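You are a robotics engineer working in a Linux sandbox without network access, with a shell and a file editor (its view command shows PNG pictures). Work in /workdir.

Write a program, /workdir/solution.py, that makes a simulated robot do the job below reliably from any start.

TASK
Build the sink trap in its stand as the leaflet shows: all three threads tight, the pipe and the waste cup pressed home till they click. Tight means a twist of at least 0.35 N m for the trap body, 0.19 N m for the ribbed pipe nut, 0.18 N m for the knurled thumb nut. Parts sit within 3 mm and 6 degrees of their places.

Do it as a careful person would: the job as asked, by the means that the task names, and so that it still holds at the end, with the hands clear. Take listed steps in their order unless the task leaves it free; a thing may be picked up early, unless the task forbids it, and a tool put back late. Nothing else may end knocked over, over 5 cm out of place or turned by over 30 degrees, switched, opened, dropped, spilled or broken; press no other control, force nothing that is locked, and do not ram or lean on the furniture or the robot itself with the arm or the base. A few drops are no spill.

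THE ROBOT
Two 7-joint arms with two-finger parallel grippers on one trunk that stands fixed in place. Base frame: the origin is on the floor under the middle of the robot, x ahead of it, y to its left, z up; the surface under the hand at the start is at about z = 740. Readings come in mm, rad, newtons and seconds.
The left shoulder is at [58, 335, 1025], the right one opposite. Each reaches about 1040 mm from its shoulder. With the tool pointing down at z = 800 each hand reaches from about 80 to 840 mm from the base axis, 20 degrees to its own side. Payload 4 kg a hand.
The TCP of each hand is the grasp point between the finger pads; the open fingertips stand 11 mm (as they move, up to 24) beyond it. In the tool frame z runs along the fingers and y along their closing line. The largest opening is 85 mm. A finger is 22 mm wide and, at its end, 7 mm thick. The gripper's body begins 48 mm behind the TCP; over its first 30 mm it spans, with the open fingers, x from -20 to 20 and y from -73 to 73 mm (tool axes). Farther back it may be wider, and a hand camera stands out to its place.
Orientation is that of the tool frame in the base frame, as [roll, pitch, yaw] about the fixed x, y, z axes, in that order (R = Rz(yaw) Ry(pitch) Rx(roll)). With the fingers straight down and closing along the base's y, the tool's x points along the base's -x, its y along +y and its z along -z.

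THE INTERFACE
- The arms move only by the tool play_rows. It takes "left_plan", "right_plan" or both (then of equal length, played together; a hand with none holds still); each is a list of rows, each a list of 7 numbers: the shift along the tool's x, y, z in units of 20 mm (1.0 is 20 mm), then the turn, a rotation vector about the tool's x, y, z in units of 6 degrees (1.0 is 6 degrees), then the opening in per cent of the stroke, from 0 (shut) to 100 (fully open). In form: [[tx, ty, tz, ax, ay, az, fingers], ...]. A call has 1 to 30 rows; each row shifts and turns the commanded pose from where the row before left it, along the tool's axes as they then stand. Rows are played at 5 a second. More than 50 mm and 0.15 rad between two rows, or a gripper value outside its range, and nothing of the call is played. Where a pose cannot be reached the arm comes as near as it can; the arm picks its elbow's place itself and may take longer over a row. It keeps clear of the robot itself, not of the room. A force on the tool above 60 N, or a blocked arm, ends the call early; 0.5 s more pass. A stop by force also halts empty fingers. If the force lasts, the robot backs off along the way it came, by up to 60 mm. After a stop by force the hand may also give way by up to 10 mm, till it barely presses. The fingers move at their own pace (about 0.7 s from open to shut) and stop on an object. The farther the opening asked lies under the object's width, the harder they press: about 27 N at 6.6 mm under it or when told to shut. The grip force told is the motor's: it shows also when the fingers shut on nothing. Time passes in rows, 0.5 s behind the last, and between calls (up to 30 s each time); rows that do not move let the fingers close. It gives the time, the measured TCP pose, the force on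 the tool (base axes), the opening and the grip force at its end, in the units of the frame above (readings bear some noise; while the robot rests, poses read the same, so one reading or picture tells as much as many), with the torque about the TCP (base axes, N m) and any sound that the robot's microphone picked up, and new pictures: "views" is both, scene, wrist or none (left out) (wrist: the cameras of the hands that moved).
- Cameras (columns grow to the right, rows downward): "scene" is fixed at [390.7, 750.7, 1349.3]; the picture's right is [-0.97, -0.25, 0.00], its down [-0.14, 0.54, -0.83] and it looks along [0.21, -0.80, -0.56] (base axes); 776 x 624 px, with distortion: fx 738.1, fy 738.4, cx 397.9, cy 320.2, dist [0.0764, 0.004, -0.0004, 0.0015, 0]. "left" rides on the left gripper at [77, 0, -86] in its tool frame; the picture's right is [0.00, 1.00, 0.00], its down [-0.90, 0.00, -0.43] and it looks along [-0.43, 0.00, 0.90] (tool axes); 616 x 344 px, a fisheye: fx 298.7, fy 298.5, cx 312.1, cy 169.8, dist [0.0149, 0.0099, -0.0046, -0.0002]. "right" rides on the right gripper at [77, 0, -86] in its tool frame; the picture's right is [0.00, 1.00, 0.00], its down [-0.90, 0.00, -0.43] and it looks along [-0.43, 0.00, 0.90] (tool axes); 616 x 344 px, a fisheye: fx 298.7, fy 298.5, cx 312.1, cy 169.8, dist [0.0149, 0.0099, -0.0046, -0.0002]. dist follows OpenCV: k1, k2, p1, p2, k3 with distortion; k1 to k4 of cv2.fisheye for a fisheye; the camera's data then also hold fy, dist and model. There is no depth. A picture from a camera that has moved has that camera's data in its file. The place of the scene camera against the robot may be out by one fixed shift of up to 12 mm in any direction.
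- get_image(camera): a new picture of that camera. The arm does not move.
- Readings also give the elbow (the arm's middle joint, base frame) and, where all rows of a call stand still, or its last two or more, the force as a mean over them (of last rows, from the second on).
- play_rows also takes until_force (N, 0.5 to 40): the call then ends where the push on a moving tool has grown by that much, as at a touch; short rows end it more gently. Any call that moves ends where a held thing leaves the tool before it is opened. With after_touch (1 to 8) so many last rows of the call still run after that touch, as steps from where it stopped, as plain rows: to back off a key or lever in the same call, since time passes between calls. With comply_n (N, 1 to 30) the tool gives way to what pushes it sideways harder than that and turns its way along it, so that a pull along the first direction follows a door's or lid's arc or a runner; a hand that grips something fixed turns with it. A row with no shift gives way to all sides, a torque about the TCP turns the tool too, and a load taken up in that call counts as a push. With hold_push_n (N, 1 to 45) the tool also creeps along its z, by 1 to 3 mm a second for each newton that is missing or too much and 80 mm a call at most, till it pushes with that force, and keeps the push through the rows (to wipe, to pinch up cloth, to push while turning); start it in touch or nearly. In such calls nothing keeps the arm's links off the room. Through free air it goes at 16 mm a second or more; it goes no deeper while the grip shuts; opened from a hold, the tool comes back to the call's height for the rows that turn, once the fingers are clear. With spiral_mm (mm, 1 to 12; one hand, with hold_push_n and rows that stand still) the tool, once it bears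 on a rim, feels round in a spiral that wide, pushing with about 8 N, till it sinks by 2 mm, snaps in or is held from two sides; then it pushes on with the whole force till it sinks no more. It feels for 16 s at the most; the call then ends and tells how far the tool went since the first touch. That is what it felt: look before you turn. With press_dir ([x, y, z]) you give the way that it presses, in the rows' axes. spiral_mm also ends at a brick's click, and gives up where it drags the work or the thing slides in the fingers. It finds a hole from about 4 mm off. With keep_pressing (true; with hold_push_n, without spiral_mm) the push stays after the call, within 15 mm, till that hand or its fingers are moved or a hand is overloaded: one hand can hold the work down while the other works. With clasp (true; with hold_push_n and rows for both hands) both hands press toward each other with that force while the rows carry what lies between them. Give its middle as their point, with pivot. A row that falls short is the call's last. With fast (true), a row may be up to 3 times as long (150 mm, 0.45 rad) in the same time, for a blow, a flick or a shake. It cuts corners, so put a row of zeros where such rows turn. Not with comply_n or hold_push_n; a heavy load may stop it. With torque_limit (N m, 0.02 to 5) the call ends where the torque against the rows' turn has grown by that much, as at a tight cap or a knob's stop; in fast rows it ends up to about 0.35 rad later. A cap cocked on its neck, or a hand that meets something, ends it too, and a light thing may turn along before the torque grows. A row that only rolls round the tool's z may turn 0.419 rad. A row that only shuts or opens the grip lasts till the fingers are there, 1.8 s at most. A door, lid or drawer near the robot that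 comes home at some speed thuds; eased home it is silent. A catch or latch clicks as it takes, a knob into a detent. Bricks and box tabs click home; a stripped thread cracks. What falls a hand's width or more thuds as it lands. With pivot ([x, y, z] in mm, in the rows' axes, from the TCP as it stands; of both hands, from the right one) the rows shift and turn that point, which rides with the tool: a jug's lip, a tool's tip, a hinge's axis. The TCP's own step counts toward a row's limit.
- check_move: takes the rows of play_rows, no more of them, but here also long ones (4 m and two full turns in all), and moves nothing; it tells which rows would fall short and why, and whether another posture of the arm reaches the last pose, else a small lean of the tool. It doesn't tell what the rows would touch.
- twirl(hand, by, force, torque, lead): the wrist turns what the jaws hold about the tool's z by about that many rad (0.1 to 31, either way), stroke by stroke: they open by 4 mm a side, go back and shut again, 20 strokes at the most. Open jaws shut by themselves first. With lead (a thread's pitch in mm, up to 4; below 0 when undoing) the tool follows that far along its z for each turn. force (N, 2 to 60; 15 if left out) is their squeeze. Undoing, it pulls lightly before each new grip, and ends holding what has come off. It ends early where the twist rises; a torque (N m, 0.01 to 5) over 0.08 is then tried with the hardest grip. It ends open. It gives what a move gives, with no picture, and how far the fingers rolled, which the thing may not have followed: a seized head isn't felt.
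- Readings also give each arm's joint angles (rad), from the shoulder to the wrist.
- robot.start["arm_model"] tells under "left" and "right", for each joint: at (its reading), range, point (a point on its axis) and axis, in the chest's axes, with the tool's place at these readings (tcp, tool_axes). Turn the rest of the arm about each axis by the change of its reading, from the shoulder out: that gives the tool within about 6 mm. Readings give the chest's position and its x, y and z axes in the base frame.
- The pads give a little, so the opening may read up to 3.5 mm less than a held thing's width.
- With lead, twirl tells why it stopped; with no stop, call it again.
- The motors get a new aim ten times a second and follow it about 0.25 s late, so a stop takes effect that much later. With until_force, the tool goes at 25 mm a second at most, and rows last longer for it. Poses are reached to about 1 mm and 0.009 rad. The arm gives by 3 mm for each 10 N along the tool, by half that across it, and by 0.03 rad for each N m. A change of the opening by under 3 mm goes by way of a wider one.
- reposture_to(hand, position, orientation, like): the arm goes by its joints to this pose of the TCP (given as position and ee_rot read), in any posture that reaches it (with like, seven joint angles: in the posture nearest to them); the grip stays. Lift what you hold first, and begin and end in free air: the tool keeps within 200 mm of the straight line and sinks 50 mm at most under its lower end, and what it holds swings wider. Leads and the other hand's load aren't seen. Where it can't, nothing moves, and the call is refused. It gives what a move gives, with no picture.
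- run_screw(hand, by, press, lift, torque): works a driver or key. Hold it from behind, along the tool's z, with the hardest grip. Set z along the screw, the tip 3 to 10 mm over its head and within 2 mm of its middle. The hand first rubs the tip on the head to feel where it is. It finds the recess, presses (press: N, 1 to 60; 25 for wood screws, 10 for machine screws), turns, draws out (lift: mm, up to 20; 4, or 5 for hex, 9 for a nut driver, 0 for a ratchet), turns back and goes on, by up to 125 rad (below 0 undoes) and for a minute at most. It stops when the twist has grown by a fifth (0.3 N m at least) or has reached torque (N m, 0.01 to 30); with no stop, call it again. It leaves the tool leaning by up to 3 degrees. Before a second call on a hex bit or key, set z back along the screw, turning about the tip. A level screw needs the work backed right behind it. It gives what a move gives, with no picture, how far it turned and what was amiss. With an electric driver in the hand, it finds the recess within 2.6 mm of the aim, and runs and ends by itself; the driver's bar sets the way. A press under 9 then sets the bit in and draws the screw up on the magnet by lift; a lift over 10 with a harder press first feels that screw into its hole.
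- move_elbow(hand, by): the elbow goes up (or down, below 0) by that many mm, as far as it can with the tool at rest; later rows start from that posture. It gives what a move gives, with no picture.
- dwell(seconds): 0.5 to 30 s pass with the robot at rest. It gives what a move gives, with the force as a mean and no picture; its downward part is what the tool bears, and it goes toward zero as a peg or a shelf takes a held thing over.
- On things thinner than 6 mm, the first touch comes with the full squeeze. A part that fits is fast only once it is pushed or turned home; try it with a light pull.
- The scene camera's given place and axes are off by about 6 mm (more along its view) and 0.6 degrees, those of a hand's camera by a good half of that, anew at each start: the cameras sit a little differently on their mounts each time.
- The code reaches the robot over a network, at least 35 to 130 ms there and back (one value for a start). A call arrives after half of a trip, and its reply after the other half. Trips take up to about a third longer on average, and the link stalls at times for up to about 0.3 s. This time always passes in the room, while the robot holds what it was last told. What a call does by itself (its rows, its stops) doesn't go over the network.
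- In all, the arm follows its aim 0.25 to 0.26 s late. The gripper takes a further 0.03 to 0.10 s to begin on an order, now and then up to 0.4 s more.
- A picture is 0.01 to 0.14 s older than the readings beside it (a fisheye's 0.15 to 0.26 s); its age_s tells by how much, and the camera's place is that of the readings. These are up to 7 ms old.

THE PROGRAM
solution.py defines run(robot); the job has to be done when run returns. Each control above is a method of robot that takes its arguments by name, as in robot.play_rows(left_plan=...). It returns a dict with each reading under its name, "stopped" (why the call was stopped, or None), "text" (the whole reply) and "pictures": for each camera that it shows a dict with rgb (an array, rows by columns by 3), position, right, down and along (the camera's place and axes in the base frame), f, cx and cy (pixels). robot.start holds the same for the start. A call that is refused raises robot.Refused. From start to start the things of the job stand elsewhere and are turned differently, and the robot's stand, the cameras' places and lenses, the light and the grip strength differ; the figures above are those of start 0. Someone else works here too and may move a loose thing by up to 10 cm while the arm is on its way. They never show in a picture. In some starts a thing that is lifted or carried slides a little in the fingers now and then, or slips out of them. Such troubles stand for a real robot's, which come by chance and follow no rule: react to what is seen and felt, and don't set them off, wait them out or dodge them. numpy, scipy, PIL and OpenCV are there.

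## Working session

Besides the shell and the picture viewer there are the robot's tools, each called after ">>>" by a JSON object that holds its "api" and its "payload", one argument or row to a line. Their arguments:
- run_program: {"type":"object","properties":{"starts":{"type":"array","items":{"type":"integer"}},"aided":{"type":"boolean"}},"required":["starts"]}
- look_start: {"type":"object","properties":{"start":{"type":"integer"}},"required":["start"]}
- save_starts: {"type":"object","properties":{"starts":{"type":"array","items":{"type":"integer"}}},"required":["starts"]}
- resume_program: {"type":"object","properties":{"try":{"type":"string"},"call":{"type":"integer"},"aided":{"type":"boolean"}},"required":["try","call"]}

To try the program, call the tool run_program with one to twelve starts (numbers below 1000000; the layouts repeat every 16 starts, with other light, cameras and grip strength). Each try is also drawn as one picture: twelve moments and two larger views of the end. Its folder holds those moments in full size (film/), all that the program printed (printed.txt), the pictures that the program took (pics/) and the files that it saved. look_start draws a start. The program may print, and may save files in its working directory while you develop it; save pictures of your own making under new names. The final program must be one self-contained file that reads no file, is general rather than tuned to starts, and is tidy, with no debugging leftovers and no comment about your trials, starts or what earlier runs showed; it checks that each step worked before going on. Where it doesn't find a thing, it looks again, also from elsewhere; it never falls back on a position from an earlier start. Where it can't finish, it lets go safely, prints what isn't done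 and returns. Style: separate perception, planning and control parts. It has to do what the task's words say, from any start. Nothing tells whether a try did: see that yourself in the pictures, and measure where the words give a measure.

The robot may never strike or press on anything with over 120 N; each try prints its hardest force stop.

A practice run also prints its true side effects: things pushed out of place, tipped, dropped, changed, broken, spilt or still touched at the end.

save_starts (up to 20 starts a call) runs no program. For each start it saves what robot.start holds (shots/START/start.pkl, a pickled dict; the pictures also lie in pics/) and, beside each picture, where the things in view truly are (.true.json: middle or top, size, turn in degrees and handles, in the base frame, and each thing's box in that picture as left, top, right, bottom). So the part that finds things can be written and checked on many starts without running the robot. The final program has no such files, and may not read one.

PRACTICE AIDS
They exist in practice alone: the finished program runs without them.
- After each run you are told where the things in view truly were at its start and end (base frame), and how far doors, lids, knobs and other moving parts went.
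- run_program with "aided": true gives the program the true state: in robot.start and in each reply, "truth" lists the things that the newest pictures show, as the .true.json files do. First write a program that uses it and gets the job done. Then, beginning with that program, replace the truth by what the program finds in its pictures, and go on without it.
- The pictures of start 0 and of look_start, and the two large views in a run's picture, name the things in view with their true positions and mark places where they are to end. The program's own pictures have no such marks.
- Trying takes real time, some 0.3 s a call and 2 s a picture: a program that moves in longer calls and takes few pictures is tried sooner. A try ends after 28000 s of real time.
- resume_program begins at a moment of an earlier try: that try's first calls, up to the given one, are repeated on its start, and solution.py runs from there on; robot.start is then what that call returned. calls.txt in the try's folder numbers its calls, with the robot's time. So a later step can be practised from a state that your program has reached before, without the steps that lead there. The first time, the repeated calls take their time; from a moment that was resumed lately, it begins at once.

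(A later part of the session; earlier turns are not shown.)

```bash
cd /workdir && cat src/a_head.py src/c_geom.py src/d_parts.py
```

```text
"""Builds the sink trap in its stand.

Parts of this file: the parts' shapes, geometry, perception, planning, control, the job.
Lengths are in mm, angles in degrees and forces in newtons, all in the base frame.
"""
import heapq
import itertools
from contextlib import suppress
from dataclasses import dataclass, field, replace
from functools import cache, cached_property

import cv2
import numpy as np
from scipy import ndimage
from scipy.optimize import linear_sum_assignment
from scipy.spatial.transform import Rotation

UP = np.array([0.0, 0.0, 1.0])


class Trouble(Exception):
    """A step did not come out as planned."""


# ---------------------------------------------------------------- geometry

def unit(v):
    v = np.asarray(v, float)
    return v / np.maximum(np.linalg.norm(v, axis=-1, keepdims=True), 1e-9)


def turn(rotvec):
    """The rotation matrix of a rotation vector in degrees."""
    return cv2.Rodrigues(np.radians(np.asarray(rotvec, float)))[0]


def heading(angle):
    a = np.radians(angle)
    return np.stack([np.cos(a), np.sin(a), np.zeros_like(a)], -1)


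def bearing(v):
    return float(np.degrees(np.arctan2(v[1], v[0])))


def wrap(angle, period=360.0):
    return (angle + period / 2) % period - period / 2


def signed(*values):
    return sorted({sign * value for value in values for sign in (1, -1)})


def angle_between(a, b):
    return float(np.degrees(np.arccos(np.clip(unit(a) @ unit(b), -1, 1))))


def swing(a, b):
    """The shortest rotation that takes direction a to direction b."""
    normal = np.cross(a, b)
    if np.linalg.norm(normal) < 1e-9:
        normal = np.cross(a, [1.0, 0.3, 0.0])
    return turn(unit(normal) * angle_between(a, b))


FINGERS_DOWN = np.diag([-1.0, 1.0, -1.0])


@dataclass(frozen=True)
class Pose:
    """A hand's pose: fingers down, turned by yaw (not wrapped), then leaned towards `lean`."""
    p: np.ndarray
    yaw: float
    lean: tuple = (0.0, 0.0)

    @cached_property
    def R(self):
        return turn([self.lean[1], -self.lean[0], 0]) @ turn(UP * self.yaw) @ FINGERS_DOWN

    @staticmethod
    def of(p, R, near_yaw):
        lean = unit(R[:2, 2]) * angle_between(R[:, 2], -UP)
        flat = turn([lean[1], -lean[0], 0]).T @ R @ FINGERS_DOWN
        return Pose(np.array(p, float), near_yaw + wrap(bearing(flat[:, 0]) - near_yaw), tuple(lean))

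    def moved(self, shift):
        return replace(self, p=self.p + shift)

    def backed(self, distance):
        return self.moved(-self.R[:, 2] * distance)

    def at_height(self, z):
        return self.moved(UP * (z - self.p[2]))

    def turned(self, angle, about):
        """Turned about the upright through a point."""
        R = turn(UP * angle)
        return Pose(about + R @ (self.p - about), self.yaw + angle, tuple(R[:2, :2] @ self.lean))

    def towards(self, other, share):
        lean = np.add(self.lean, np.subtract(other.lean, self.lean) * share)
        return Pose(self.p + (other.p - self.p) * share, self.yaw + (other.yaw - self.yaw) * share, tuple(lean))


def finger_reach(opening):
    """How far the fingertips stand beyond the TCP: they swing forward as they close."""
    return 57.15 * np.sqrt(1 - ((opening / 2 - 5) / 57.15) ** 2) - 32.5


@dataclass(frozen=True)
class Place:
    """Where a thing is: the middle of its foot and its axes, z being the leaflet's up."""
    p: np.ndarray
    R: np.ndarray = field(default_factory=lambda: np.eye(3))

    @property
    def axis(self):
        return self.R[:, 2]

    @property
    def tilt(self):
        return angle_between(self.axis, UP)

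    @property
    def yaw(self):
        return bearing(self.R[:, 0])

    def at(self, height):
        return self.p + self.axis * height

    def moved(self, shift):
        return Place(self.p + shift, self.R)

    def turned(self, R, about):
        return Place(about + R @ (self.p - about), R @ self.R)


def from_frame(frame, points):
    return np.asarray(points, float) @ frame.R.T + frame.p


def into_frame(frame, points):
    return (np.asarray(points, float) - frame.p) @ frame.R


def carried_by(frame, place):
    return Place(from_frame(frame, place.p), frame.R @ place.R)


def relative_to(frame, place):
    return Place(into_frame(frame, place.p), frame.R.T @ place.R)


class Lathe:
    """A solid of revolution. Its profile, (radius, height), runs up the outside and down the inside."""
    GRAIN, BORDER = 0.25, 12.0

    def __init__(self, profile, frame=None, band=()):
        self.profile = np.array(profile, float)
        self.frame = frame or Place(np.zeros(3))
        self.band = band
        self.high = self.profile.max(0) + self.BORDER
        self.low = np.array([0.0, self.profile[:, 1].min() - self.BORDER])
        solid = np.zeros(np.rint((self.high - self.low) / self.GRAIN).astype(int)[::-1] + 1, np.uint8)
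        cv2.fillPoly(solid, [np.rint((self.profile - self.low) / self.GRAIN * 16).astype(np.int32)], 1, shift=4)
        outside, inside = (ndimage.distance_transform_edt(solid == v) for v in (0, 1))
        self.field = (outside - np.maximum(inside - 1, 0)) * self.GRAIN

    def distance(self, points):
        q = into_frame(self.frame, points)
        flat = np.stack([np.hypot(q[..., 0], q[..., 1]), q[..., 2]], -1)
        near = np.clip(flat, self.low, self.high)
        cell = np.rint((near - self.low) / self.GRAIN).astype(int)
        return self.field[cell[..., 1], cell[..., 0]] + np.linalg.norm(flat - near, axis=-1)

    def edges(self, eye, spacing):
        """The rims and the outline as seen from `eye`: points, steps along them, and the way out of the solid."""
        eye, found = into_frame(self.frame, eye), []
        sides = np.roll(self.profile, -1, 0) - self.profile
        faces = unit(sides)[:, ::-1] * [1, -1]
        for (r, h), below, above in zip(self.profile, np.roll(faces, 1, 0), faces):
            a = np.linspace(0, 360, int(2 * np.pi * r / spacing), endpoint=False)
            sight = np.stack([heading(a) @ eye - r, np.full(len(a), eye[2] - h)], 1)
            outline = (sight @ below) * (sight @ above) < 0
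            out = (heading(a) * (below + above)[0] + UP * (below + above)[1]) * outline[:, None]
            rim = np.stack([heading(a) * r + UP * h, heading(a + 90), out], 1)
            found.append(rim[outline | (below @ above < 0.4)])
        for (r, h), inward in zip(self.band, (UP, -UP)):
            a = np.linspace(0, 360, int(2 * np.pi * r / spacing), endpoint=False)
            found.append(np.stack([heading(a) * r + UP * h, heading(a + 90), np.tile(inward, (len(a), 1))], 1))
        for start, side, (out, up) in zip(self.profile, sides, faces):
            cosine = (out * start[0] + up * (start[1] - eye[2])) / max(out * np.hypot(*eye[:2]), 1e-6)
            if out > 0.1 and abs(cosine) < 0.98:
                count = int(np.linalg.norm(side) / spacing)
                line = np.array([[start + side * (k + 0.5) / count, unit(side), (out, up)] for k in range(count)])
                for a in bearing(eye) + np.degrees(np.arccos(cosine)) * np.array([-1, 1]):
                    found.append(line.reshape(-1, 3, 2) @ np.array([heading(a), UP]))
        points, along, out = np.vstack(found).swapaxes(0, 1)
        return from_frame(self.frame, points), along @ self.frame.R.T * spacing, out @ self.frame.R.T

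    def circle(self, radius, height):
        return from_frame(self.frame, heading(np.arange(0, 360, 15)) * radius + UP * height)

    @cached_property
    def hulls(self):
        """Convex sets of points whose pictures together cover the outline."""
        return [np.vstack([self.circle(*a), self.circle(*b)])
                for a, b in zip(self.profile, self.profile[1:]) if b[1] > a[1]]

    @cached_property
    def bore(self):
        """The two ends of the hole that goes right through, if there is one."""
        top = self.profile[self.profile[:, 1] == self.profile[:, 1].max()][-1]
        return [self.circle(*top), self.circle(*self.profile[-1])] if self.profile[:, 0].min() > 0 else []


class Block:
    """A box between two corners."""
    bore = ()

    def __init__(self, low, high):
        self.middle, self.half = np.add(low, high) / 2, np.abs(np.subtract(high, low)) / 2

    def distance(self, points):
        gap = np.abs(points - self.middle) - self.half
        return np.linalg.norm(np.maximum(gap, 0), axis=-1) + np.minimum(gap.max(-1), 0)

    def edges(self, eye, spacing):
        """The level edges, short of the rounded corners."""
        points, tangents = [], []
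        for k, side, top in itertools.product((0, 1), (-1, 1), (-1, 1)):
            along = np.eye(3)[k]
            steps = np.arange(12 - self.half[k], self.half[k] - 12, 1.5 * spacing)
            points.append(self.middle + self.half * (side * np.eye(3)[1 - k] + top * UP) + np.outer(steps, along))
            tangents.append(np.tile(along, (len(steps), 1)))
        return np.vstack(points), np.vstack(tangents) * spacing, np.vstack(tangents) * 0

    def skin(self, spacing):
        counts = np.ceil(2 * self.half / spacing).astype(int) + 1
        grid = np.stack(np.meshgrid(*(np.linspace(-1, 1, n) for n in counts)), -1).reshape(-1, 3)
        return self.middle + self.half * grid[np.abs(grid).max(1) > 0.999]

    @cached_property
    def hulls(self):
        return [self.skin(40)]


# ---------------------------------------------------------------- the parts and the hand

@dataclass(frozen=True, eq=False)
class Part:
    name: str
    colour: str
    pieces: tuple

    @cached_property
    def height(self):
        return self.skin[:, 2].max()

    @cached_property
    def radius(self):
        return self.pieces[0].profile[:, 0].max()

    def distance(self, place, points):
        local = into_frame(place, points)
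        return np.min([piece.distance(local) for piece in self.pieces], 0)

    @property
    def round(self):
        return self not in (STAND, BODY)

    @property
    def is_seal(self):
        return self.height < 8

    @cached_property
    def skin(self):
        return np.unique(np.vstack([hull for piece in self.pieces for hull in piece.hulls]).round(3), axis=0)

    @cached_property
    def span(self):
        """How far it reaches from its middle."""
        return np.linalg.norm(self.skin - UP * self.height / 2, axis=1).max()

    def middle(self, place):
        return place.at(self.height / 2)

    def flipped(self, place):
        return place.turned(turn(place.R[:, 1] * 180), self.middle(place))

    def lowest(self, place):
        return from_frame(place, self.skin)[:, 2].min()

    def highest(self, place):
        return from_frame(place, self.skin)[:, 2].max()


OUTLET = Place(np.array([0.0, 0.0, 31.0]), turn([0, 90, 0]))
STAND = Part("stand", "brown", (
    Lathe([(41, 20), (41, 42.5), (39.5, 44), (28.5, 44), (27.5, 20)]), Block((-75, -65, 0), (75, 65, 20))))
BOWL = Part("bowl", "white", (
    Lathe([(0, 0), (24, 0), (27, 3), (27, 41), (29.7, 44.7), (29.7, 50), (24, 50), (24, 60.5), (22.5, 62),
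           (20.4, 62), (20.4, 5), (0, 5)]),))
BOWL_SEAL = Part("bowl seal", "black", (
    Lathe([(27, 0), (28.5, 0.5), (28.9, 2), (28.5, 3.5), (26.8, 4), (25.1, 3.5), (24.5, 2), (24.9, 0.6)]),))
BODY = Part("trap body", "white", (
    Lathe([(28.7, 0), (28.7, 49.7), (24, 55.3), (19, 55.3), (19, 68), (16.8, 68), (16.8, 42.3), (25, 42.3), (25, 0)]),
    Lathe([(16, 22), (16, 49.5), (13.5, 49.5), (13.5, 22)], OUTLET)))
PIPE = Part("inlet pipe", "white", (
    Lathe([(15.5, 0), (15.5, 78), (13.8, 78), (13.8, 0)], band=[(15.8, 68), (15.8, 71.2)]),))
PIPE_SEAL = Part("pipe seal", "red", (Lathe([(19.4, 0), (19.4, 5.5), (18.6, 6), (16.7, 6), (17, 0)]),))
PIPE_NUT = Part("pipe nut", "white", (
    Lathe([(24.5, 0), (24.5, 17.8), (23.2, 19.3), (16.3, 19.3), (16.3, 17.5), (20.8, 17.5), (20.8, 0)]),))
CUP = Part("waste cup", "grey", (
    Lathe([(0, 20), (15.7, 20), (15.7, 0), (19.5, 0), (19.5, 21.5), (28.5, 28.2), (28.5, 40.2), (21.7, 40.2),
           (21.7, 43), (19.9, 43), (19.9, 27), (0, 27)]),
    Lathe([(0, 25), (3, 25), (3, 47), (1.5, 48.5), (0, 48.5)])))
GASKET = Part("sink gasket", "blue", (
    Lathe([(28.7, 0), (28.7, 4), (28.2, 4.5), (23.6, 4.5), (23.2, 4), (23.2, 0)]),))
FLANGE = Part("waste flange", "grey", (
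    Lathe([(0, 0), (17, 0), (19.3, 12), (29.6, 12), (29.6, 13.6), (27.7, 15), (18.5, 15), (16.8, 12.5), (16, 1.8),
           (0, 1.8)]),))
THUMB_NUT = Part("thumb nut", "grey", (
    Lathe([(0, 10), (3.2, 10), (3.2, 0), (9.6, 0), (9.6, 3.5), (6.2, 7), (6.2, 14), (14.1, 19.3), (14.1, 28.7),
           (12.5, 31), (0, 31)]),))
DRYING_BOARD = Part("drying board", "green", (Block((-155, -410, 0), (155, 410, 7)),))
PARTS = (STAND, BOWL, BOWL_SEAL, BODY, PIPE, PIPE_SEAL, PIPE_NUT, CUP, GASKET, FLANGE, THUMB_NUT)
LYING = {CUP: 72, FLANGE: 45, THUMB_NUT: 78}


def finger_blocks(opening):
    """The moving parts of a hand, in the tool frame."""
    tip, inner = finger_reach(opening), opening / 2
    return [Block((-half, side * near, tip - back), (half, side * far, tip - front))
            for side in (-1, 1)
            for half, near, far, front, back in [(11, inner, inner + 8, 0, 18), (11, inner, inner + 14, 18, 40),
                                                 (14, inner - 1, inner + 26, 40, 56),
                                                 (20, inner / 2 + 2, inner / 2 + 50, 56, 85)]]


HAND_BLOCKS = [Block((-38, -38, -230), (38, 38, -75)), Block((-52, -15, -118), (-33, 15, -75)),
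               Block((38, -17, -135), (99, 17, -76)), Block((35, -48, -160), (77, 48, -135)),
               Block((-20, -62, -95), (20, 62, -60))]


@dataclass(frozen=True)
class Room:
    """The table with its drying board and the walls, placed by the board's middle; the leaflet; a stand's plate."""
    middle: np.ndarray
    leaflet: Place
    stand: Place = None

    TABLE_Z, BOARD_Z, RIB_Z = 740.0, 747.0, 754.0
    BOARD = np.array([155.0, 410.0])
    TABLE = np.array([[-415.0, -595.0], [385.0, 595.0]])
    RIBS = {BOWL_SEAL: (50, 160), PIPE_SEAL: (90, -150), GASKET: (-5, -270)}
    LEAFLET = Block((0, -212, -200), (305, 212, 0))

    def ground(self, points):
        """The height of what things stand on."""
        flat = points[..., :2] - self.middle
        height = np.where((np.abs(flat) < self.BOARD).all(-1), self.BOARD_Z, self.TABLE_Z)
        for seal, rib in self.RIBS.items():
            height = np.where((np.abs(flat - rib) < (seal.radius + 6, 7.5)).all(-1), self.RIB_Z, height)
        if self.stand:
            plate = STAND.pieces[1]
            over = (np.abs(into_frame(self.stand, points)[..., :2]) < plate.half[:2]).all(-1)
            height = np.where(over, self.stand.p[2] + 2 * plate.half[2], height)
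        return height

    def on_table(self, points, border=0):
        flat = points[..., :2] - self.middle
        return ((flat > self.TABLE[0] + border) & (flat < self.TABLE[1] - border)).all(-1)

    def rest(self, part, R, middle):
        """The part, turned by R, lowered to the ground with its middle over a point."""
        place = Place(np.array([*middle[:2], 0.0]) - R[:, 2] * part.height / 2, R)
        skin = from_frame(place, part.skin)
        return place.moved(UP * (self.ground(skin) - skin[:, 2]).max())

    def levelled(self, part, place):
        """The part set flat on the ground, on the end that is lower."""
        level = swing(place.axis, UP if place.tilt < 90 else -UP)
        return self.rest(part, level @ place.R, part.middle(place))

    def leaning(self, part, place):
        """The part tipped off a step that runs under it, if there is one."""
        level = self.levelled(part, place)
        heights = self.ground(from_frame(level, part.skin))
        if np.ptp(heights) == 0:
            return None
        tipped = [self.rest(part, turn(heading(way) * tilt) @ level.R, part.middle(level))
                  for way in range(0, 360, 15) for tilt in range(6, 31, 2)]
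        return min(tipped, key=lambda other: part.middle(other)[2])

    def settled(self, part, place):
        """Where a part comes to rest that is let go in this place."""
        tilt = 0 if place.tilt < 45 else LYING.get(part, 90)
        axis = turn(heading(bearing(place.axis) + 90) * tilt) @ UP
        return self.rest(part, swing(place.axis, axis) @ place.R, part.middle(place))

    def distance(self, points):
        """How far points are from the leaflet and the walls."""
        flat = points[..., :2] - self.middle
        walls = np.minimum(flat[..., 1] - self.TABLE[0, 1], self.TABLE[1, 0] - flat[..., 0])
        return np.minimum(walls, self.LEAFLET.distance(into_frame(self.leaflet, points)))
```

```bash
cd /workdir && cat src/e_view.py src/f_find.py
```

```text
# ---------------------------------------------------------------- perception: pictures

class Mount:
    """How a hand's camera really sits, against its given place: a shift and a turn in its own axes."""

    def __init__(self):
        self.set(np.zeros(6))

    def set(self, error):
        self.error, self.place = error, Place(error[:3], turn(error[3:]))


class View:
    """One picture of a hand's camera."""

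    def __init__(self, picture, mount, tool, opening):
        self.rgb = np.asarray(picture["rgb"], np.uint8)
        axes = np.array([picture["right"], picture["down"], picture["along"]], float).T
        self.given = Place(np.array(picture["position"], float), Rotation.from_matrix(axes).as_matrix())
        self.focal = np.array([picture["f"], picture.get("fy", picture["f"])], float)
        self.centre = np.array([picture["cx"], picture["cy"]], float)
        self.dist = np.array(picture["dist"], float)
        self.mount, self.tool, self.opening = mount, tool, opening
        self.size = np.array(self.rgb.shape[1::-1])

    @property
    def camera(self):
        return carried_by(self.given, self.mount.place)

    def bend(self, angle):
        k, square = self.dist, angle * angle
        return angle * (1 + square * (k[0] + square * (k[1] + square * (k[2] + square * k[3]))))

    def project(self, points):
        q = into_frame(self.camera, points)
        off = np.hypot(q[..., 0], q[..., 1]) + 1e-9
        bent = self.bend(np.minimum(np.arctan2(off, q[..., 2]), 1.45))
        return self.centre + self.focal * q[..., :2] * (bent / off)[..., None]

    def sample(self, image, pixels, smooth=True):
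        """The image's values at these pixels, and zero outside it."""
        flat = np.asarray(pixels, np.float32).reshape(-1, 2)
        padded = np.pad(flat, ((0, -len(flat) % 512), (0, 0))).reshape(-1, 512, 2)
        values = cv2.remap(image, padded, None, cv2.INTER_CUBIC if smooth else cv2.INTER_NEAREST)
        return values.reshape(-1, *image.shape[2:])[:len(flat)].reshape(pixels.shape[:-1] + image.shape[2:])

    def on_plane(self, frame):
        """Where the line of sight of every second pixel meets the frame's x-y plane, in that frame."""
        flat = (np.indices(self.size).T[::2, ::2] + 0.5 - self.centre) / self.focal
        table = np.linspace(0, 1.45, 200)
        angle = np.interp(np.linalg.norm(flat, axis=-1, keepdims=True), self.bend(table), table)
        camera = relative_to(frame, self.camera)
        rays = np.dstack([unit(flat) * np.sin(angle), np.cos(angle)]) @ camera.R.T
        return camera.p + rays * (camera.p[2] / np.maximum(-rays[..., 2:], 1e-3))

    def paint(self, hulls, frame):
        """The pixels covered by convex sets of points given in a frame."""
        mask = np.zeros(self.rgb.shape[:2], np.uint8)
        pixels = np.rint(self.project(from_frame(frame, np.vstack(hulls))) * 8).astype(np.int32)
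        for corners in np.split(pixels, np.cumsum([len(hull) for hull in hulls])[:-1]):
            cv2.fillConvexPoly(mask, cv2.convexHull(corners), 1, shift=3)
        return mask

    def outline(self, part, place):
        """The pixels that a part covers."""
        mask = np.zeros(self.rgb.shape[:2], np.uint8)
        for piece in part.pieces:
            solid = self.paint(piece.hulls, place)
            if piece.bore:
                solid[self.paint(piece.bore[:1], place) & self.paint(piece.bore[1:], place) > 0] = 0
            mask |= solid
        return mask

    @cached_property
    def usable(self):
        """1 where neither the hand's own fingers nor the lens's dark corners are in the way."""
        hidden = self.paint([block.skin(15) for block in finger_blocks(self.opening)], self.tool)
        rows, columns = np.indices(hidden.shape)
        hidden[np.hypot(columns - self.size[0] / 2, rows - self.size[1] / 2) > 0.53 * self.size[0]] = 1
        hidden[[0, -1]] = hidden[:, [0, -1]] = 1
        return 1 - cv2.dilate(hidden, np.ones((5, 5), np.uint8))

    @cached_property
    def tints(self):
        """How red, blue and bright each pixel is; the green board sets the white balance and the exposure."""
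        light = np.log(cv2.GaussianBlur(self.rgb.astype(np.float32), (0, 0), 0.7) + 8)
        red, blue, bright = light[..., 0] - light[..., 1], light[..., 2] - light[..., 1], light[..., 1]
        board = (red < -0.24) & (blue < -0.04) & (blue > -0.42) & (bright > 4)
        if board.sum() < 1500:
            return red - 0.02, blue + 0.05, bright - np.median(bright) + 0.2
        return (red - np.clip(np.median(red[board]) + 0.39, -0.1, 0.1),
                blue - np.clip(np.median(blue[board]) + 0.17, -0.15, 0.1), bright - np.median(bright[board]))

    def likeness(self, colour):
        """How much each pixel looks like the colour, from -1 to 1; 0 where it does not tell."""
        red, blue, bright = self.tints
        green, wood = -0.92 * red - 0.4 * blue, 0.55 * red - 0.83 * blue
        lit, tests = 1, {
            "green": [(green, 0.15, 0.3), (blue, 0.1, 0)],
            "blue": [(blue, 0.05, 0.3)],
            "red": [(red, 0.15, 0.5), (blue + 0.3 * red, -0.25, -0.05)],
            "brown": [(wood, 0.36, 0.52), (red, 0.1, 0.25)],
        }.get(colour)
        if colour == "black":
            groove = cv2.morphologyEx(bright, cv2.MORPH_BLACKHAT, np.ones((19, 19), np.uint8))
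            tests = [(bright, -0.3, -0.6), (groove, 0.25, 0.65), (green, 0.42, 0.3)]
        elif tests is None:
            lit = np.clip((bright + 1.2) / 0.5, 0, 1)
            tests = [(green, 0.27, 0.13), (wood, 0.24, 0.12), (blue, 0.25, 0.15), (red, 0.4, 0.3)]
            tests += {"white": [(np.maximum(bright, -0.6), -1, 0.3)],
                      "grey": [(np.minimum(bright, 0.6), 1.2, 0.2)]}.get(colour, [])
        return (np.minimum.reduce([ramp(*test) for test in tests]) * lit * self.usable).astype(np.float32)


def ramp(values, low, high):
    """-1 at `low` and 1 at `high`."""
    return np.clip((values - low) / (high - low), 0, 1) * 2 - 1


# ---------------------------------------------------------------- perception: fitting a shape to edges

STANDS_OUT_BY = {"white": (0, 0, 1), "black": (0, -1, 0), "red": (1, -1, 0), "blue": (0, -1, 1)}


@dataclass
class Edges:
    """Points on a model's edges, as a view shows them. Where `sided`, the normal points off the part."""
    points: np.ndarray
    pixels: np.ndarray
    normals: np.ndarray
    sided: np.ndarray
    weights: np.ndarray


def in_sight(view, points, things):
    """Which of the points the view shows, with none of these things before them."""
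    keep = view.sample(view.usable, view.project(points), smooth=False) > 0
    steps = np.geomspace(0.8, 110, 45)[:, None]
    for thing, where in things:
        sight = points[keep, None] + steps * unit(view.camera.p - points[keep])[:, None]
        keep[keep] = thing.distance(where, sight).min(1, initial=1) > -0.2
    return keep


def visible_edges(view, part, place, others=(), spacing=2.5):
    found = [piece.edges(into_frame(place, view.camera.p), spacing) for piece in part.pieces]
    points, along, out = (np.vstack(column) @ place.R.T for column in zip(*found))
    keep = in_sight(view, points + place.p, [(part, place), *others])
    points = points[keep] + place.p
    pixels = view.project(points)
    along = (view.project(points + along[keep] / 10) - pixels) * 10
    normals = unit(along)[:, ::-1] * [1, -1]
    outward = ((view.project(points + out[keep] / 10) - pixels) * normals).sum(1)
    return Edges(points, pixels, normals * np.where(outward < 0, -1, 1)[:, None], outward != 0,
                 np.minimum(np.linalg.norm(along, axis=1) / 3, 1))


def edge_peaks(view, edges, colour, reach):
    """Along each normal: the offsets (pixels) at which the picture has edges, and their strength, 0 to 1."""
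    offsets = np.arange(-reach - 1.5, reach + 2, 0.5)
    line = edges.pixels[:, None] + offsets[:, None] * edges.normals[:, None]
    aside = edges.normals[:, None, ::-1] * [1.2, -1.2]
    shades = np.sqrt(sum(view.sample(view.rgb, line + k * aside).astype(float) for k in (-1, 0, 1)) / 3 + 25)
    change = shades[:, 2:] - shades[:, :-2]
    slope = np.linalg.norm(change, axis=-1)
    before, here, after = slope[:, :-2], slope[:, 1:-1], slope[:, 2:]
    shift = np.clip((after - before) / np.maximum(4 * here - 2 * before - 2 * after, 1e-6), -0.5, 0.5)
    strength = np.where((here > before) & (here >= after), here ** 2 / (here ** 2 + 0.5 ** 2), 0)
    wrong_way = edges.sided[:, None] & (change[:, 1:-1] @ STANDS_OUT_BY.get(colour, (0, 0, 0)) > 0)
    return offsets[2:-2] + shift / 2, strength * np.where(wrong_way, 0.25, 1) * edges.weights[:, None]


def edge_rates(view, edges, about, axes):
    """How far each edge point moves along its normal for a shift (mm) and a turn (degrees) about a point."""
    pull = np.stack([((view.project(edges.points + d) - edges.pixels) * edges.normals).sum(1) / 0.05
                     for d in np.eye(3) * 0.05], 1)
    return np.hstack([pull @ axes, np.radians(np.cross(edges.points - about, pull)) @ axes])


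def agreement(offsets, strength, expected, width):
    return strength * np.exp(-0.5 * ((offsets - expected[..., None]) / width) ** 2)


def best_guess(offsets, strength, rates, spread, count=2500):
    """The one of many trial moves that puts most of the model's edges on edges of the picture."""
    reach, some = offsets.shape[1] / 4, slice(None, None, 1 + len(rates) // 400)
    table, rates = ndimage.maximum_filter1d(strength[some], 3, axis=1), rates[some]
    table = np.pad(ndimage.gaussian_filter1d(table, 1.5, axis=1), ((0, 0), (1, 1))).astype(np.float32)
    chance, best = np.random.default_rng(0), np.zeros(len(spread))
    for scale in (1.0, 0.4):
        trials = np.vstack([best, best + chance.normal(size=(count, len(spread))) * spread * scale])
        cells = np.clip((trials @ rates.T + reach) * 2 + 1, 0, table.shape[1] - 1).astype(int)
        best = trials[table[np.arange(len(table)), cells].sum(1).argmax()]
    return best


@dataclass
class Fit:
    place: Place
    edges: float
    length: float


def fit_edges(views, part, place, spread, others=(), axes=np.eye(3), mount=None, search=True, pivot=None):
    """Moves a part's model till its edges lie on those in the pictures.

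    `spread` tells how far off the given place may be: mm along, then degrees about, the three `axes`
    through its middle or the `pivot`.
    With `mount`, the error of that camera mount is fitted too. Blur may swell or shrink the outline a little.
    """
    spread = np.array([*spread, *([3, 3, 3, 0.4, 0.4, 0.4] if mount else []), 0.6], float)
    moved, step = np.concatenate([np.zeros(6), mount.error if mount else [], [0]]), np.zeros(len(spread))
    for reach, widths in [(16 if search else 6, (2.0, 1.5)), (6, (1.5, 1.2, 1.0)), (3, (0.9, 0.8, 0.7))]:
        about, found = part.middle(place) if pivot is None else pivot, []
        for view in views:
            edges = visible_edges(view, part, place, others)
            if len(edges.points):
                rates = [edge_rates(view, edges, about, axes), edges.sided]
                if mount:
                    rates.insert(1, -edge_rates(view, edges, view.camera.p, view.camera.R))
                found.append((*edge_peaks(view, edges, part.colour, reach), np.column_stack(rates), edges.weights))
        if not found:
            return Fit(place, 0.0, 0)
        offsets, strength, rates, length = (np.concatenate(column) for column in zip(*found))
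        step = best_guess(offsets, strength, rates, spread) if reach > 6 else np.append(step[:-1] * 0, step[-1])
        for width in np.repeat(widths, 2):
            weights = agreement(offsets, strength, rates @ step, width)
            total = weights.sum(1)
            aim = (weights * offsets).sum(1) / (total + 1e-9)
            weighted = rates.T * np.minimum(total, 1) * 0.3
            step = np.linalg.solve(weighted @ rates + np.diag(spread ** -2), weighted @ aim - moved / spread ** 2)
        place = place.turned(turn(axes @ step[3:6]), about).moved(axes @ step[:3])
        moved[:-1] += step[:-1]
        if mount:
            mount.set(moved[6:-1])
    return Fit(place, agreement(offsets, strength, rates @ step, 0.8).max(1).sum() / length.sum(), length.sum())


# ---------------------------------------------------------------- perception: finding things on the table

def table_grid(low, high, step, z):
    xs, ys = (np.arange(a, b, step) for a, b in zip(low, high))
    return np.stack(np.broadcast_arrays(xs[:, None], ys, z), -1).astype(float)


def seen_as(views, colour, points):
    """From -1 to 1: whether the views show that colour at these points."""
    votes = sum(view.sample(view.likeness(colour), view.project(points), False) for view in views)
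    return np.clip(votes, -1, 1)


def find_room(views):
    """Places the board and the leaflet, and takes the cameras' mounts roughly from the board's edges."""
    grid = table_grid((250, -750), (1050, 750), 2.5, Room.BOARD_Z)
    size = tuple(int(n) for n in Room.BOARD[::-1] * 2 / 2.5)
    cover = cv2.boxFilter(seen_as(views, "green", grid), -1, size, borderType=cv2.BORDER_CONSTANT)
    if cover.max() < 0.3:
        raise Trouble("the drying board is not in sight")
    rough = Place(np.array([*grid[np.unravel_index(cover.argmax(), cover.shape)][:2], Room.TABLE_Z]))
    fits = [fit_edges([view for view in views if view.mount is mount], DRYING_BOARD, rough,
                      (3, 3, 0.5, 0.05, 0.05, 0.1), mount=mount) for mount in {view.mount for view in views}]
    middle = np.mean([fit.place.p for fit in fits], 0)
    return Room(middle[:2], find_leaflet(views, middle))


def refit_room(views, room):
    board = Place(np.array([*room.middle, Room.TABLE_Z]))
    return replace(room, middle=fit_edges(views, DRYING_BOARD, board, (2, 2, 0.5, 0.05, 0.05, 0.1)).place.p[:2])


def fit_mount(views, room, seal, place, others):
    """Fits a camera's mount to its pictures of a seal. Returns the seal's place, or None if they do not agree."""
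    mount, near = views[0].mount, neighbours(seal, place, others)
    before, place = mount.error, room.rest(seal, np.eye(3), place.p)
    for _ in range(2):
        place = fit_edges(views, seal, place, (3, 3, 0.3, 0.3, 0.3, 0.01), near, mount=mount).place
    scores = [fit_edges([view], seal, place, [0.1] * 6, near, search=False).edges for view in views]
    trace("  mount", before, mount.error, place.p, np.array(scores))  #dev
    if sorted(scores)[1] > 0.45:
        return place
    mount.set(before)
    return None


def find_leaflet(views, board):
    """The leaflet's sheet: pale just inside its lower edges, and not so just outside."""
    across, up = np.linspace(-200, 200, 21), np.linspace(10, 70, 7)
    inside = [(6, y, 0) for y in across] + [(x, y, 0) for x in up for y in (-206, 206)]
    outside = [(-4, y, 7) for y in across] + [(x, y, 0) for x in up for y in (-216, 216)]
    places = [Place(board + (x, y, 0), turn(UP * yaw) @ turn([0, -60, 0]))
              for x in range(170, 205, 5) for y in range(-200, 201, 5) for yaw in range(-6, 7, 2)]
    pale = seen_as(views, "pale", np.array([from_frame(place, inside + outside) for place in places]))
    return places[np.argmax(pale @ np.repeat([1, -1], len(inside)))]


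class Evidence:
    """What some views say about where each colour is, leaving out all that is known to be something else."""

    def __init__(self, views, room, known=()):
        self.views, self.room, self.open, self.made = views, room, [], {}
        for view in views:
            sheet = np.abs(view.on_plane(room.leaflet)[..., :2] - room.LEAFLET.middle[:2])
            bare = room.on_table(view.on_plane(Place(UP * room.TABLE_Z)), 8)
            bare &= ~(sheet < room.LEAFLET.half[:2] + 6).all(-1)
            bare = cv2.resize(bare.astype(np.uint8), tuple(view.size), interpolation=cv2.INTER_NEAREST)
            for part, place in known:
                bare &= view.outline(part, place) == 0
            self.open.append(bare)

    def maps(self, colour):
        if colour not in self.made:
            self.made[colour] = [np.minimum(view.likeness(colour), bare) for view, bare in zip(self.views, self.open)]
        return self.made[colour]

    def heat(self, colour, grid):
        """How well the views agree that something of this colour is just over the ground."""
        ground, layers = self.room.ground(grid), []
        for rise in (3, 12, 24):
            points = np.dstack([grid[..., :2], ground + rise])
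            seen = np.array([view.sample(image, view.project(points))
                             for view, image in zip(self.views, self.maps(colour))])
            layers.append(np.where(seen < 0, 2 * seen, seen).sum(0) / (np.abs(seen).sum(0) + 1))
        return cv2.GaussianBlur(np.max(layers, 0), (0, 0), 0.6)

    def match(self, part, turns, spot, radius):
        """For each way the part may be turned: the best place near the spot and the area (mm2) that it explains."""
        shifts = table_grid((-radius,) * 2, (radius + 1,) * 2, 2.0, 0).reshape(-1, 3)
        shifts = shifts[np.linalg.norm(shifts, axis=1) <= radius]
        maps, results = self.maps(part.colour), []
        for R in turns:
            place, total = self.room.rest(part, R, spot), np.zeros(len(shifts))
            for view, image in zip(self.views, maps):
                middle = part.middle(place)
                pixel = view.project(middle)
                if (pixel < -20).any() or (pixel > view.size + 20).any():
                    continue
                mask = view.outline(part, place)
                x, y, w, h = cv2.boundingRect(mask)
                moves = view.project(middle + shifts) - pixel
                pad = int(np.abs(moves).max()) + 2
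                if w and h:
                    window = cv2.warpAffine(image, np.float32([[1, 0, pad - x], [0, 1, pad - y]]),
                                            (w + 2 * pad, h + 2 * pad))
                    sums = cv2.matchTemplate(window, mask[y:y + h, x:x + w].astype(np.float32), cv2.TM_CCORR)
                    total += view.sample(sums, moves + pad) * pixel_size(view, middle) ** 2
            results.append((total.max(), self.room.rest(part, R, spot + shifts[total.argmax()])))
        return sorted(results, key=lambda result: -result[0])

    def cover(self, part, place):
        """The area that the part explains there, and what share of its outline that is."""
        area = whole = 0.0
        for view, image, bare in zip(self.views, self.maps(part.colour), self.open):
            mask = view.outline(part, place) > 0
            area += image[mask].sum() * pixel_size(view, place.p) ** 2
            whole += (view.usable * bare)[mask].sum() * pixel_size(view, place.p) ** 2
        return area, area / max(whole, 200)


def pixel_size(view, point):
    return np.linalg.norm(point - view.camera.p) / view.focal[0]


def resting_turns(part):
    """The ways in which a part can lie on the table."""
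    if part is STAND:
        return [turn(UP * yaw) for yaw in range(0, 180, 12)]
    if part.is_seal:
        return [np.eye(3)]
    rolls = [turn(UP * roll) for roll in (range(0, 360, 30) if part is BODY else [0])]
    turns = [turn([0, tilt, 0]) @ roll for tilt in (0, 180) for roll in rolls]
    tilt = LYING.get(part, 90)
    sides = [turn(UP * roll) for roll in ((75, 180, 285) if part is BODY else [0])]
    return turns + [turn(UP * yaw) @ turn([0, tilt, 0]) @ side for yaw in range(0, 360, 24) for side in sides]


@dataclass
class Sighting:
    place: Place
    area: float
    share: float
    edges: float

    @property
    def sure(self):
        return self.edges > 0.52 and self.share > 0.15 or self.edges > 0.44 and self.share > 0.45

    @property
    def worth(self):
        return max(self.area, 0) ** 0.25 * self.edges


def settle(evidence, part, place, others=()):
    """Fits a part closely from a rough place. If it stands and fits poorly, it may be level or lean off a step."""
    views, room, tilt = evidence.views, evidence.room, 2 if part is STAND else 7
    spread = (2.5, 2.5, 2.5, tilt, tilt, 0.1 if part.round else 8)
    fit = fit_edges(views, part, place, spread, others)
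    if 0.3 < fit.edges < 0.62 and abs(fit.place.axis[2]) > 0.85:
        guesses = room.levelled(part, fit.place), room.leaning(part, fit.place)
        fit = better(fit, [fit_edges(views, part, guess, np.multiply(spread, (1, 1, 0.6, 0.4, 0.4, 1)), others)
                           for guess in guesses if guess], by=0)
    if part is PIPE and band_darkness(views, part.flipped(fit.place)) > band_darkness(views, fit.place):
        fit = fit_edges(views, part, part.flipped(fit.place), spread, others)
    return Sighting(fit.place, *evidence.cover(part, fit.place), fit.edges)


def band_darkness(views, place):
    """How much darker the pipe is where its black band should be than to both sides of that."""
    (radius, low), (_, high) = PIPE.pieces[0].band
    out, total = heading(np.arange(0, 360, 10)), 0.0
    points = from_frame(place, out[:, None] * radius + UP * np.linspace(low - 5, high + 5, 17)[:, None])
    for view in views:
        pixels = view.project(points[(unit(view.camera.p - points[:, 8]) * (out @ place.R.T)).sum(1) > 0.35])
        if len(pixels):
            light = view.sample(view.tints[2], pixels)[view.sample(view.usable, pixels, False).all(1)]
            total += (np.minimum(light[:, :4].max(1), light[:, -4:].max(1)) - light[:, 4:-4].min(1)).sum()
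    return total


def best_sighting(evidence, part, matches):
    """The best of the closely fitted matches: an upright one, and two more that differ in how the part lies."""
    tried = [next(place for _, place in matches if place.tilt < 1)]
    for area, place in matches:
        if len(tried) < 3 and area > 0.5 * matches[0][0] and all(
                angle_between(place.axis, other.axis) > 40 for other in tried):
            tried.append(place)
    return max((settle(evidence, part, place) for place in tried), key=lambda sighting: sighting.worth)


def find_alike(evidence, parts, colour, grid):
    """Finds parts of one colour within a grid on the table; those not seen are left out."""
    heat, blobs = evidence.heat(colour, grid) * evidence.room.on_table(grid, 15), []
    while len(blobs) < len(parts) + 3 and heat.max() > (0.25 if colour == "pale" else 0.0):
        spot = grid[np.unravel_index(heat.argmax(), heat.shape)]
        matches = {part: evidence.match(part, resting_turns(part), spot, int(part.span)) for part in parts}
        likeliest = max(parts, key=lambda part: matches[part][0][0])
        area, place = matches[likeliest][0]
        blobs.append({part: best_sighting(evidence, part, rough) for part, rough in matches.items()
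                      if rough[0][0] > max(0.5 * area, 50)})
        skin = (from_frame(place, likeliest.skin) - grid[0, 0])[:, 1::-1] / (grid[1, 0, 0] - grid[0, 0, 0])
        taken = cv2.fillConvexPoly(np.zeros(heat.shape, np.uint8), cv2.convexHull(np.int32(skin)), 1)
        heat[(cv2.dilate(taken, np.ones((7, 7))) > 0) | (np.linalg.norm(grid - spot, axis=-1) < 12)] = -1
    worth = np.array([[blob[part].worth if part in blob else 0 for blob in blobs] for part in parts])
    return {parts[i]: blobs[k][parts[i]]
            for i, k in zip(*linear_sum_assignment(worth, maximize=True)) if worth[i, k] > 0}


def find_parts(views, room, parts, known=()):
    """Finds these parts anywhere on the table, the large ones first so that they explain their pixels."""
    grid, found = table_grid(room.middle + room.TABLE[0], room.middle + room.TABLE[1], 4.0, 0), {}
    for colour in ("pale", "brown", "blue", "red", "black"):
        alike = [part for part in parts if colour == ("pale" if part.colour in ("white", "grey") else part.colour)]
        if alike:
            evidence = Evidence(views, room, [*known, *found.items()])
            seen = find_alike(evidence, alike, colour, grid)
            for part in alike: trace("  found", part.name, seen.get(part))  #dev
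            found.update({part: sighting.place for part, sighting in seen.items() if sighting.sure})
    return found


def find_again(views, room, part, place, others):
    """The part's exact place if it is still about there, else None. One that stands flat is set on the ground."""
    evidence, near = Evidence(views, room, others), neighbours(part, place, others)
    guesses = [place]
    if part in (PIPE_NUT, THUMB_NUT) and abs(place.axis[2]) > 0.85:
        guesses.append(part.flipped(place))
    seen = max((settle(evidence, part, guess, near) for guess in guesses), key=lambda sighting: sighting.edges)
    trace("  again", part.name, seen)  #dev
    if min(seen.edges, fit_edges(views[-1:], part, seen.place, [0.3] * 6, near, search=False).edges) < 0.4:
        return None
    flat = room.levelled(part, seen.place)
    if angle_between(flat.axis, seen.place.axis) < 4 and np.linalg.norm(flat.p - seen.place.p) < 3:
        fit = fit_edges(views, part, flat, (2, 2, 0.2, 0.2, 0.2, 0.1 if part.round else 2), near, search=False)
        if fit.edges > seen.edges - 0.04:
            return fit.place
    return seen.place


def neighbours(part, place, others):
    return [(other, where) for other, where in others
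            if np.linalg.norm(other.middle(where) - part.middle(place)) < other.span + part.span + 30]


def find_upright(view, part, place, others, within=3):
    """The exact place of a part that stands upright at a known height, or None if it is not about there."""
    fit = fit_edges([view], part, place, (within, within, 0.3, 0.3, 0.3, 0.1 if part.round else 5), others)
    trace("  upright", part.name, fit.place.p - place.p, "yaw %.1f edges %.2f/%.0f" % (wrap(fit.place.yaw - place.yaw), fit.edges, fit.length))  #dev
    return fit.place if fit.edges > 0.36 else None


def better(fit, rivals, by):
    """The fit, unless a rival is clearly better."""
    rival = max(rivals, key=lambda other: other.edges)
    return rival if rival.edges > fit.edges + by else fit


def shows_ring(view, seal, place, others):
    """From -1 to 1: whether the seal's colour is there, where it would be in sight."""
    middle = seal.pieces[0].profile.mean(0)
    points = from_frame(place, heading(np.arange(0, 360, 6)) * middle[0] + UP * middle[1])
    pixels = view.project(points[in_sight(view, points, others)])
    return view.sample(view.likeness(seal.colour), pixels).mean() if len(pixels) > 5 else 0.0


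def cocked(seal, seat, height, tilt):
    """A seal round its tube, with its middle at that height and one side or another low."""
    return [Place(np.array([*seat.p[:2], height]) + heading(low) * max(2, tilt / 8.5) - R[:, 2] * seal.height / 2, R)
            for low in np.arange(0, 360, 60) for R in [turn(heading(low + 90) * tilt)]]


def find_seal(view, seal, seat, rim, others):
    """Where a seal lies that was let go over a tube: on its seat, caught on the rim or stuck between; else None."""
    def fits(guesses):
        return [fit_edges([view], seal, guess, (1.5, 1.5, 1.5, 3, 3, 0.1), others) for guess in guesses]

    def is_there(fit):
        trace("  seal", seal.name, "%.2f" % fit.edges, fit.place.p - seat.p, "t%.1f" % fit.place.tilt, "colour %.2f" % shows_ring(view, seal, fit.place, others))  #dev
        return fit.edges > 0.5 and shows_ring(view, seal, fit.place, others) > 0

    rise, low = min((rim - seat.p[2]) / 2, 0.28 * seal.radius), seal.middle(seat)[2]
    caught = cocked(seal, seat, max(low + rise, rim - 4), np.degrees(np.arcsin(rise / seal.radius)))
    fit = better(*fits([seat]), fits(caught), by=0.04)
    if seal is PIPE_SEAL and not (fit.edges > 0.65 and is_there(fit)):
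        stuck = [place for height in np.arange(low + 6, rim - 6, 7) for place in cocked(seal, seat, height, 9)[::2]]
        hanging = cocked(seal, seat, rim - 4, 28) + cocked(seal, seat, rim - 4, 40)
        fit = better(fit, fits(hanging + stuck), by=0.02)
    return fit.place if is_there(fit) else None


def find_in_hand(view, part, hold):
    """Where a held part really is in the tool's frame, or None if it is not seen there."""
    def fit_from(guess):
        spread = (1.0, 0.8, 1.0, 3, 3, 0.1) if part.is_seal else (0.45, 0.4, 1.5, 0.7, 3, 0.1 if part.round else 3)
        return fit_edges([view], part, carried_by(view.tool, guess), spread, axes=view.tool.R,
                         pivot=from_frame(view.tool, pads))

    pads = UP * (finger_reach(view.opening) - (2 if part.is_seal else 8))
    fit = fit_from(hold)
    first = fit.edges  #dev
    if part.is_seal:
        fit = better(fit, [fit_from(hold.turned(turn([sag, tip, 0]), pads))
                           for sag in signed(0, 5) for tip in signed(0, 6)], by=0)
    if fit.edges < 0.62:
        fit = better(fit, [fit_from(guess) for guess in slid(hold, pads)], by=0.1)
    trace("  in hand", part.name, relative_to(view.tool, fit.place).p - hold.p, np.degrees(Rotation.from_matrix(relative_to(view.tool, fit.place).R @ hold.R.T).as_rotvec()), "edges %.2f -> %.2f" % (first, fit.edges))  #dev
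    return relative_to(view.tool, fit.place) if fit.edges > 0.36 else None


def slid(hold, pads):
    """Ways in which a part may have tipped about the pads, or moved along or across them."""
    return [*(hold.turned(turn([0, tip, 0]), pads).moved(UP * drop)
              for drop in (0, -5, 5) for tip in (0, -8, 8, -18, 18)),
            *(hold.moved([x, 0, 0]) for x in (-6, -3, 3, 6))]
```

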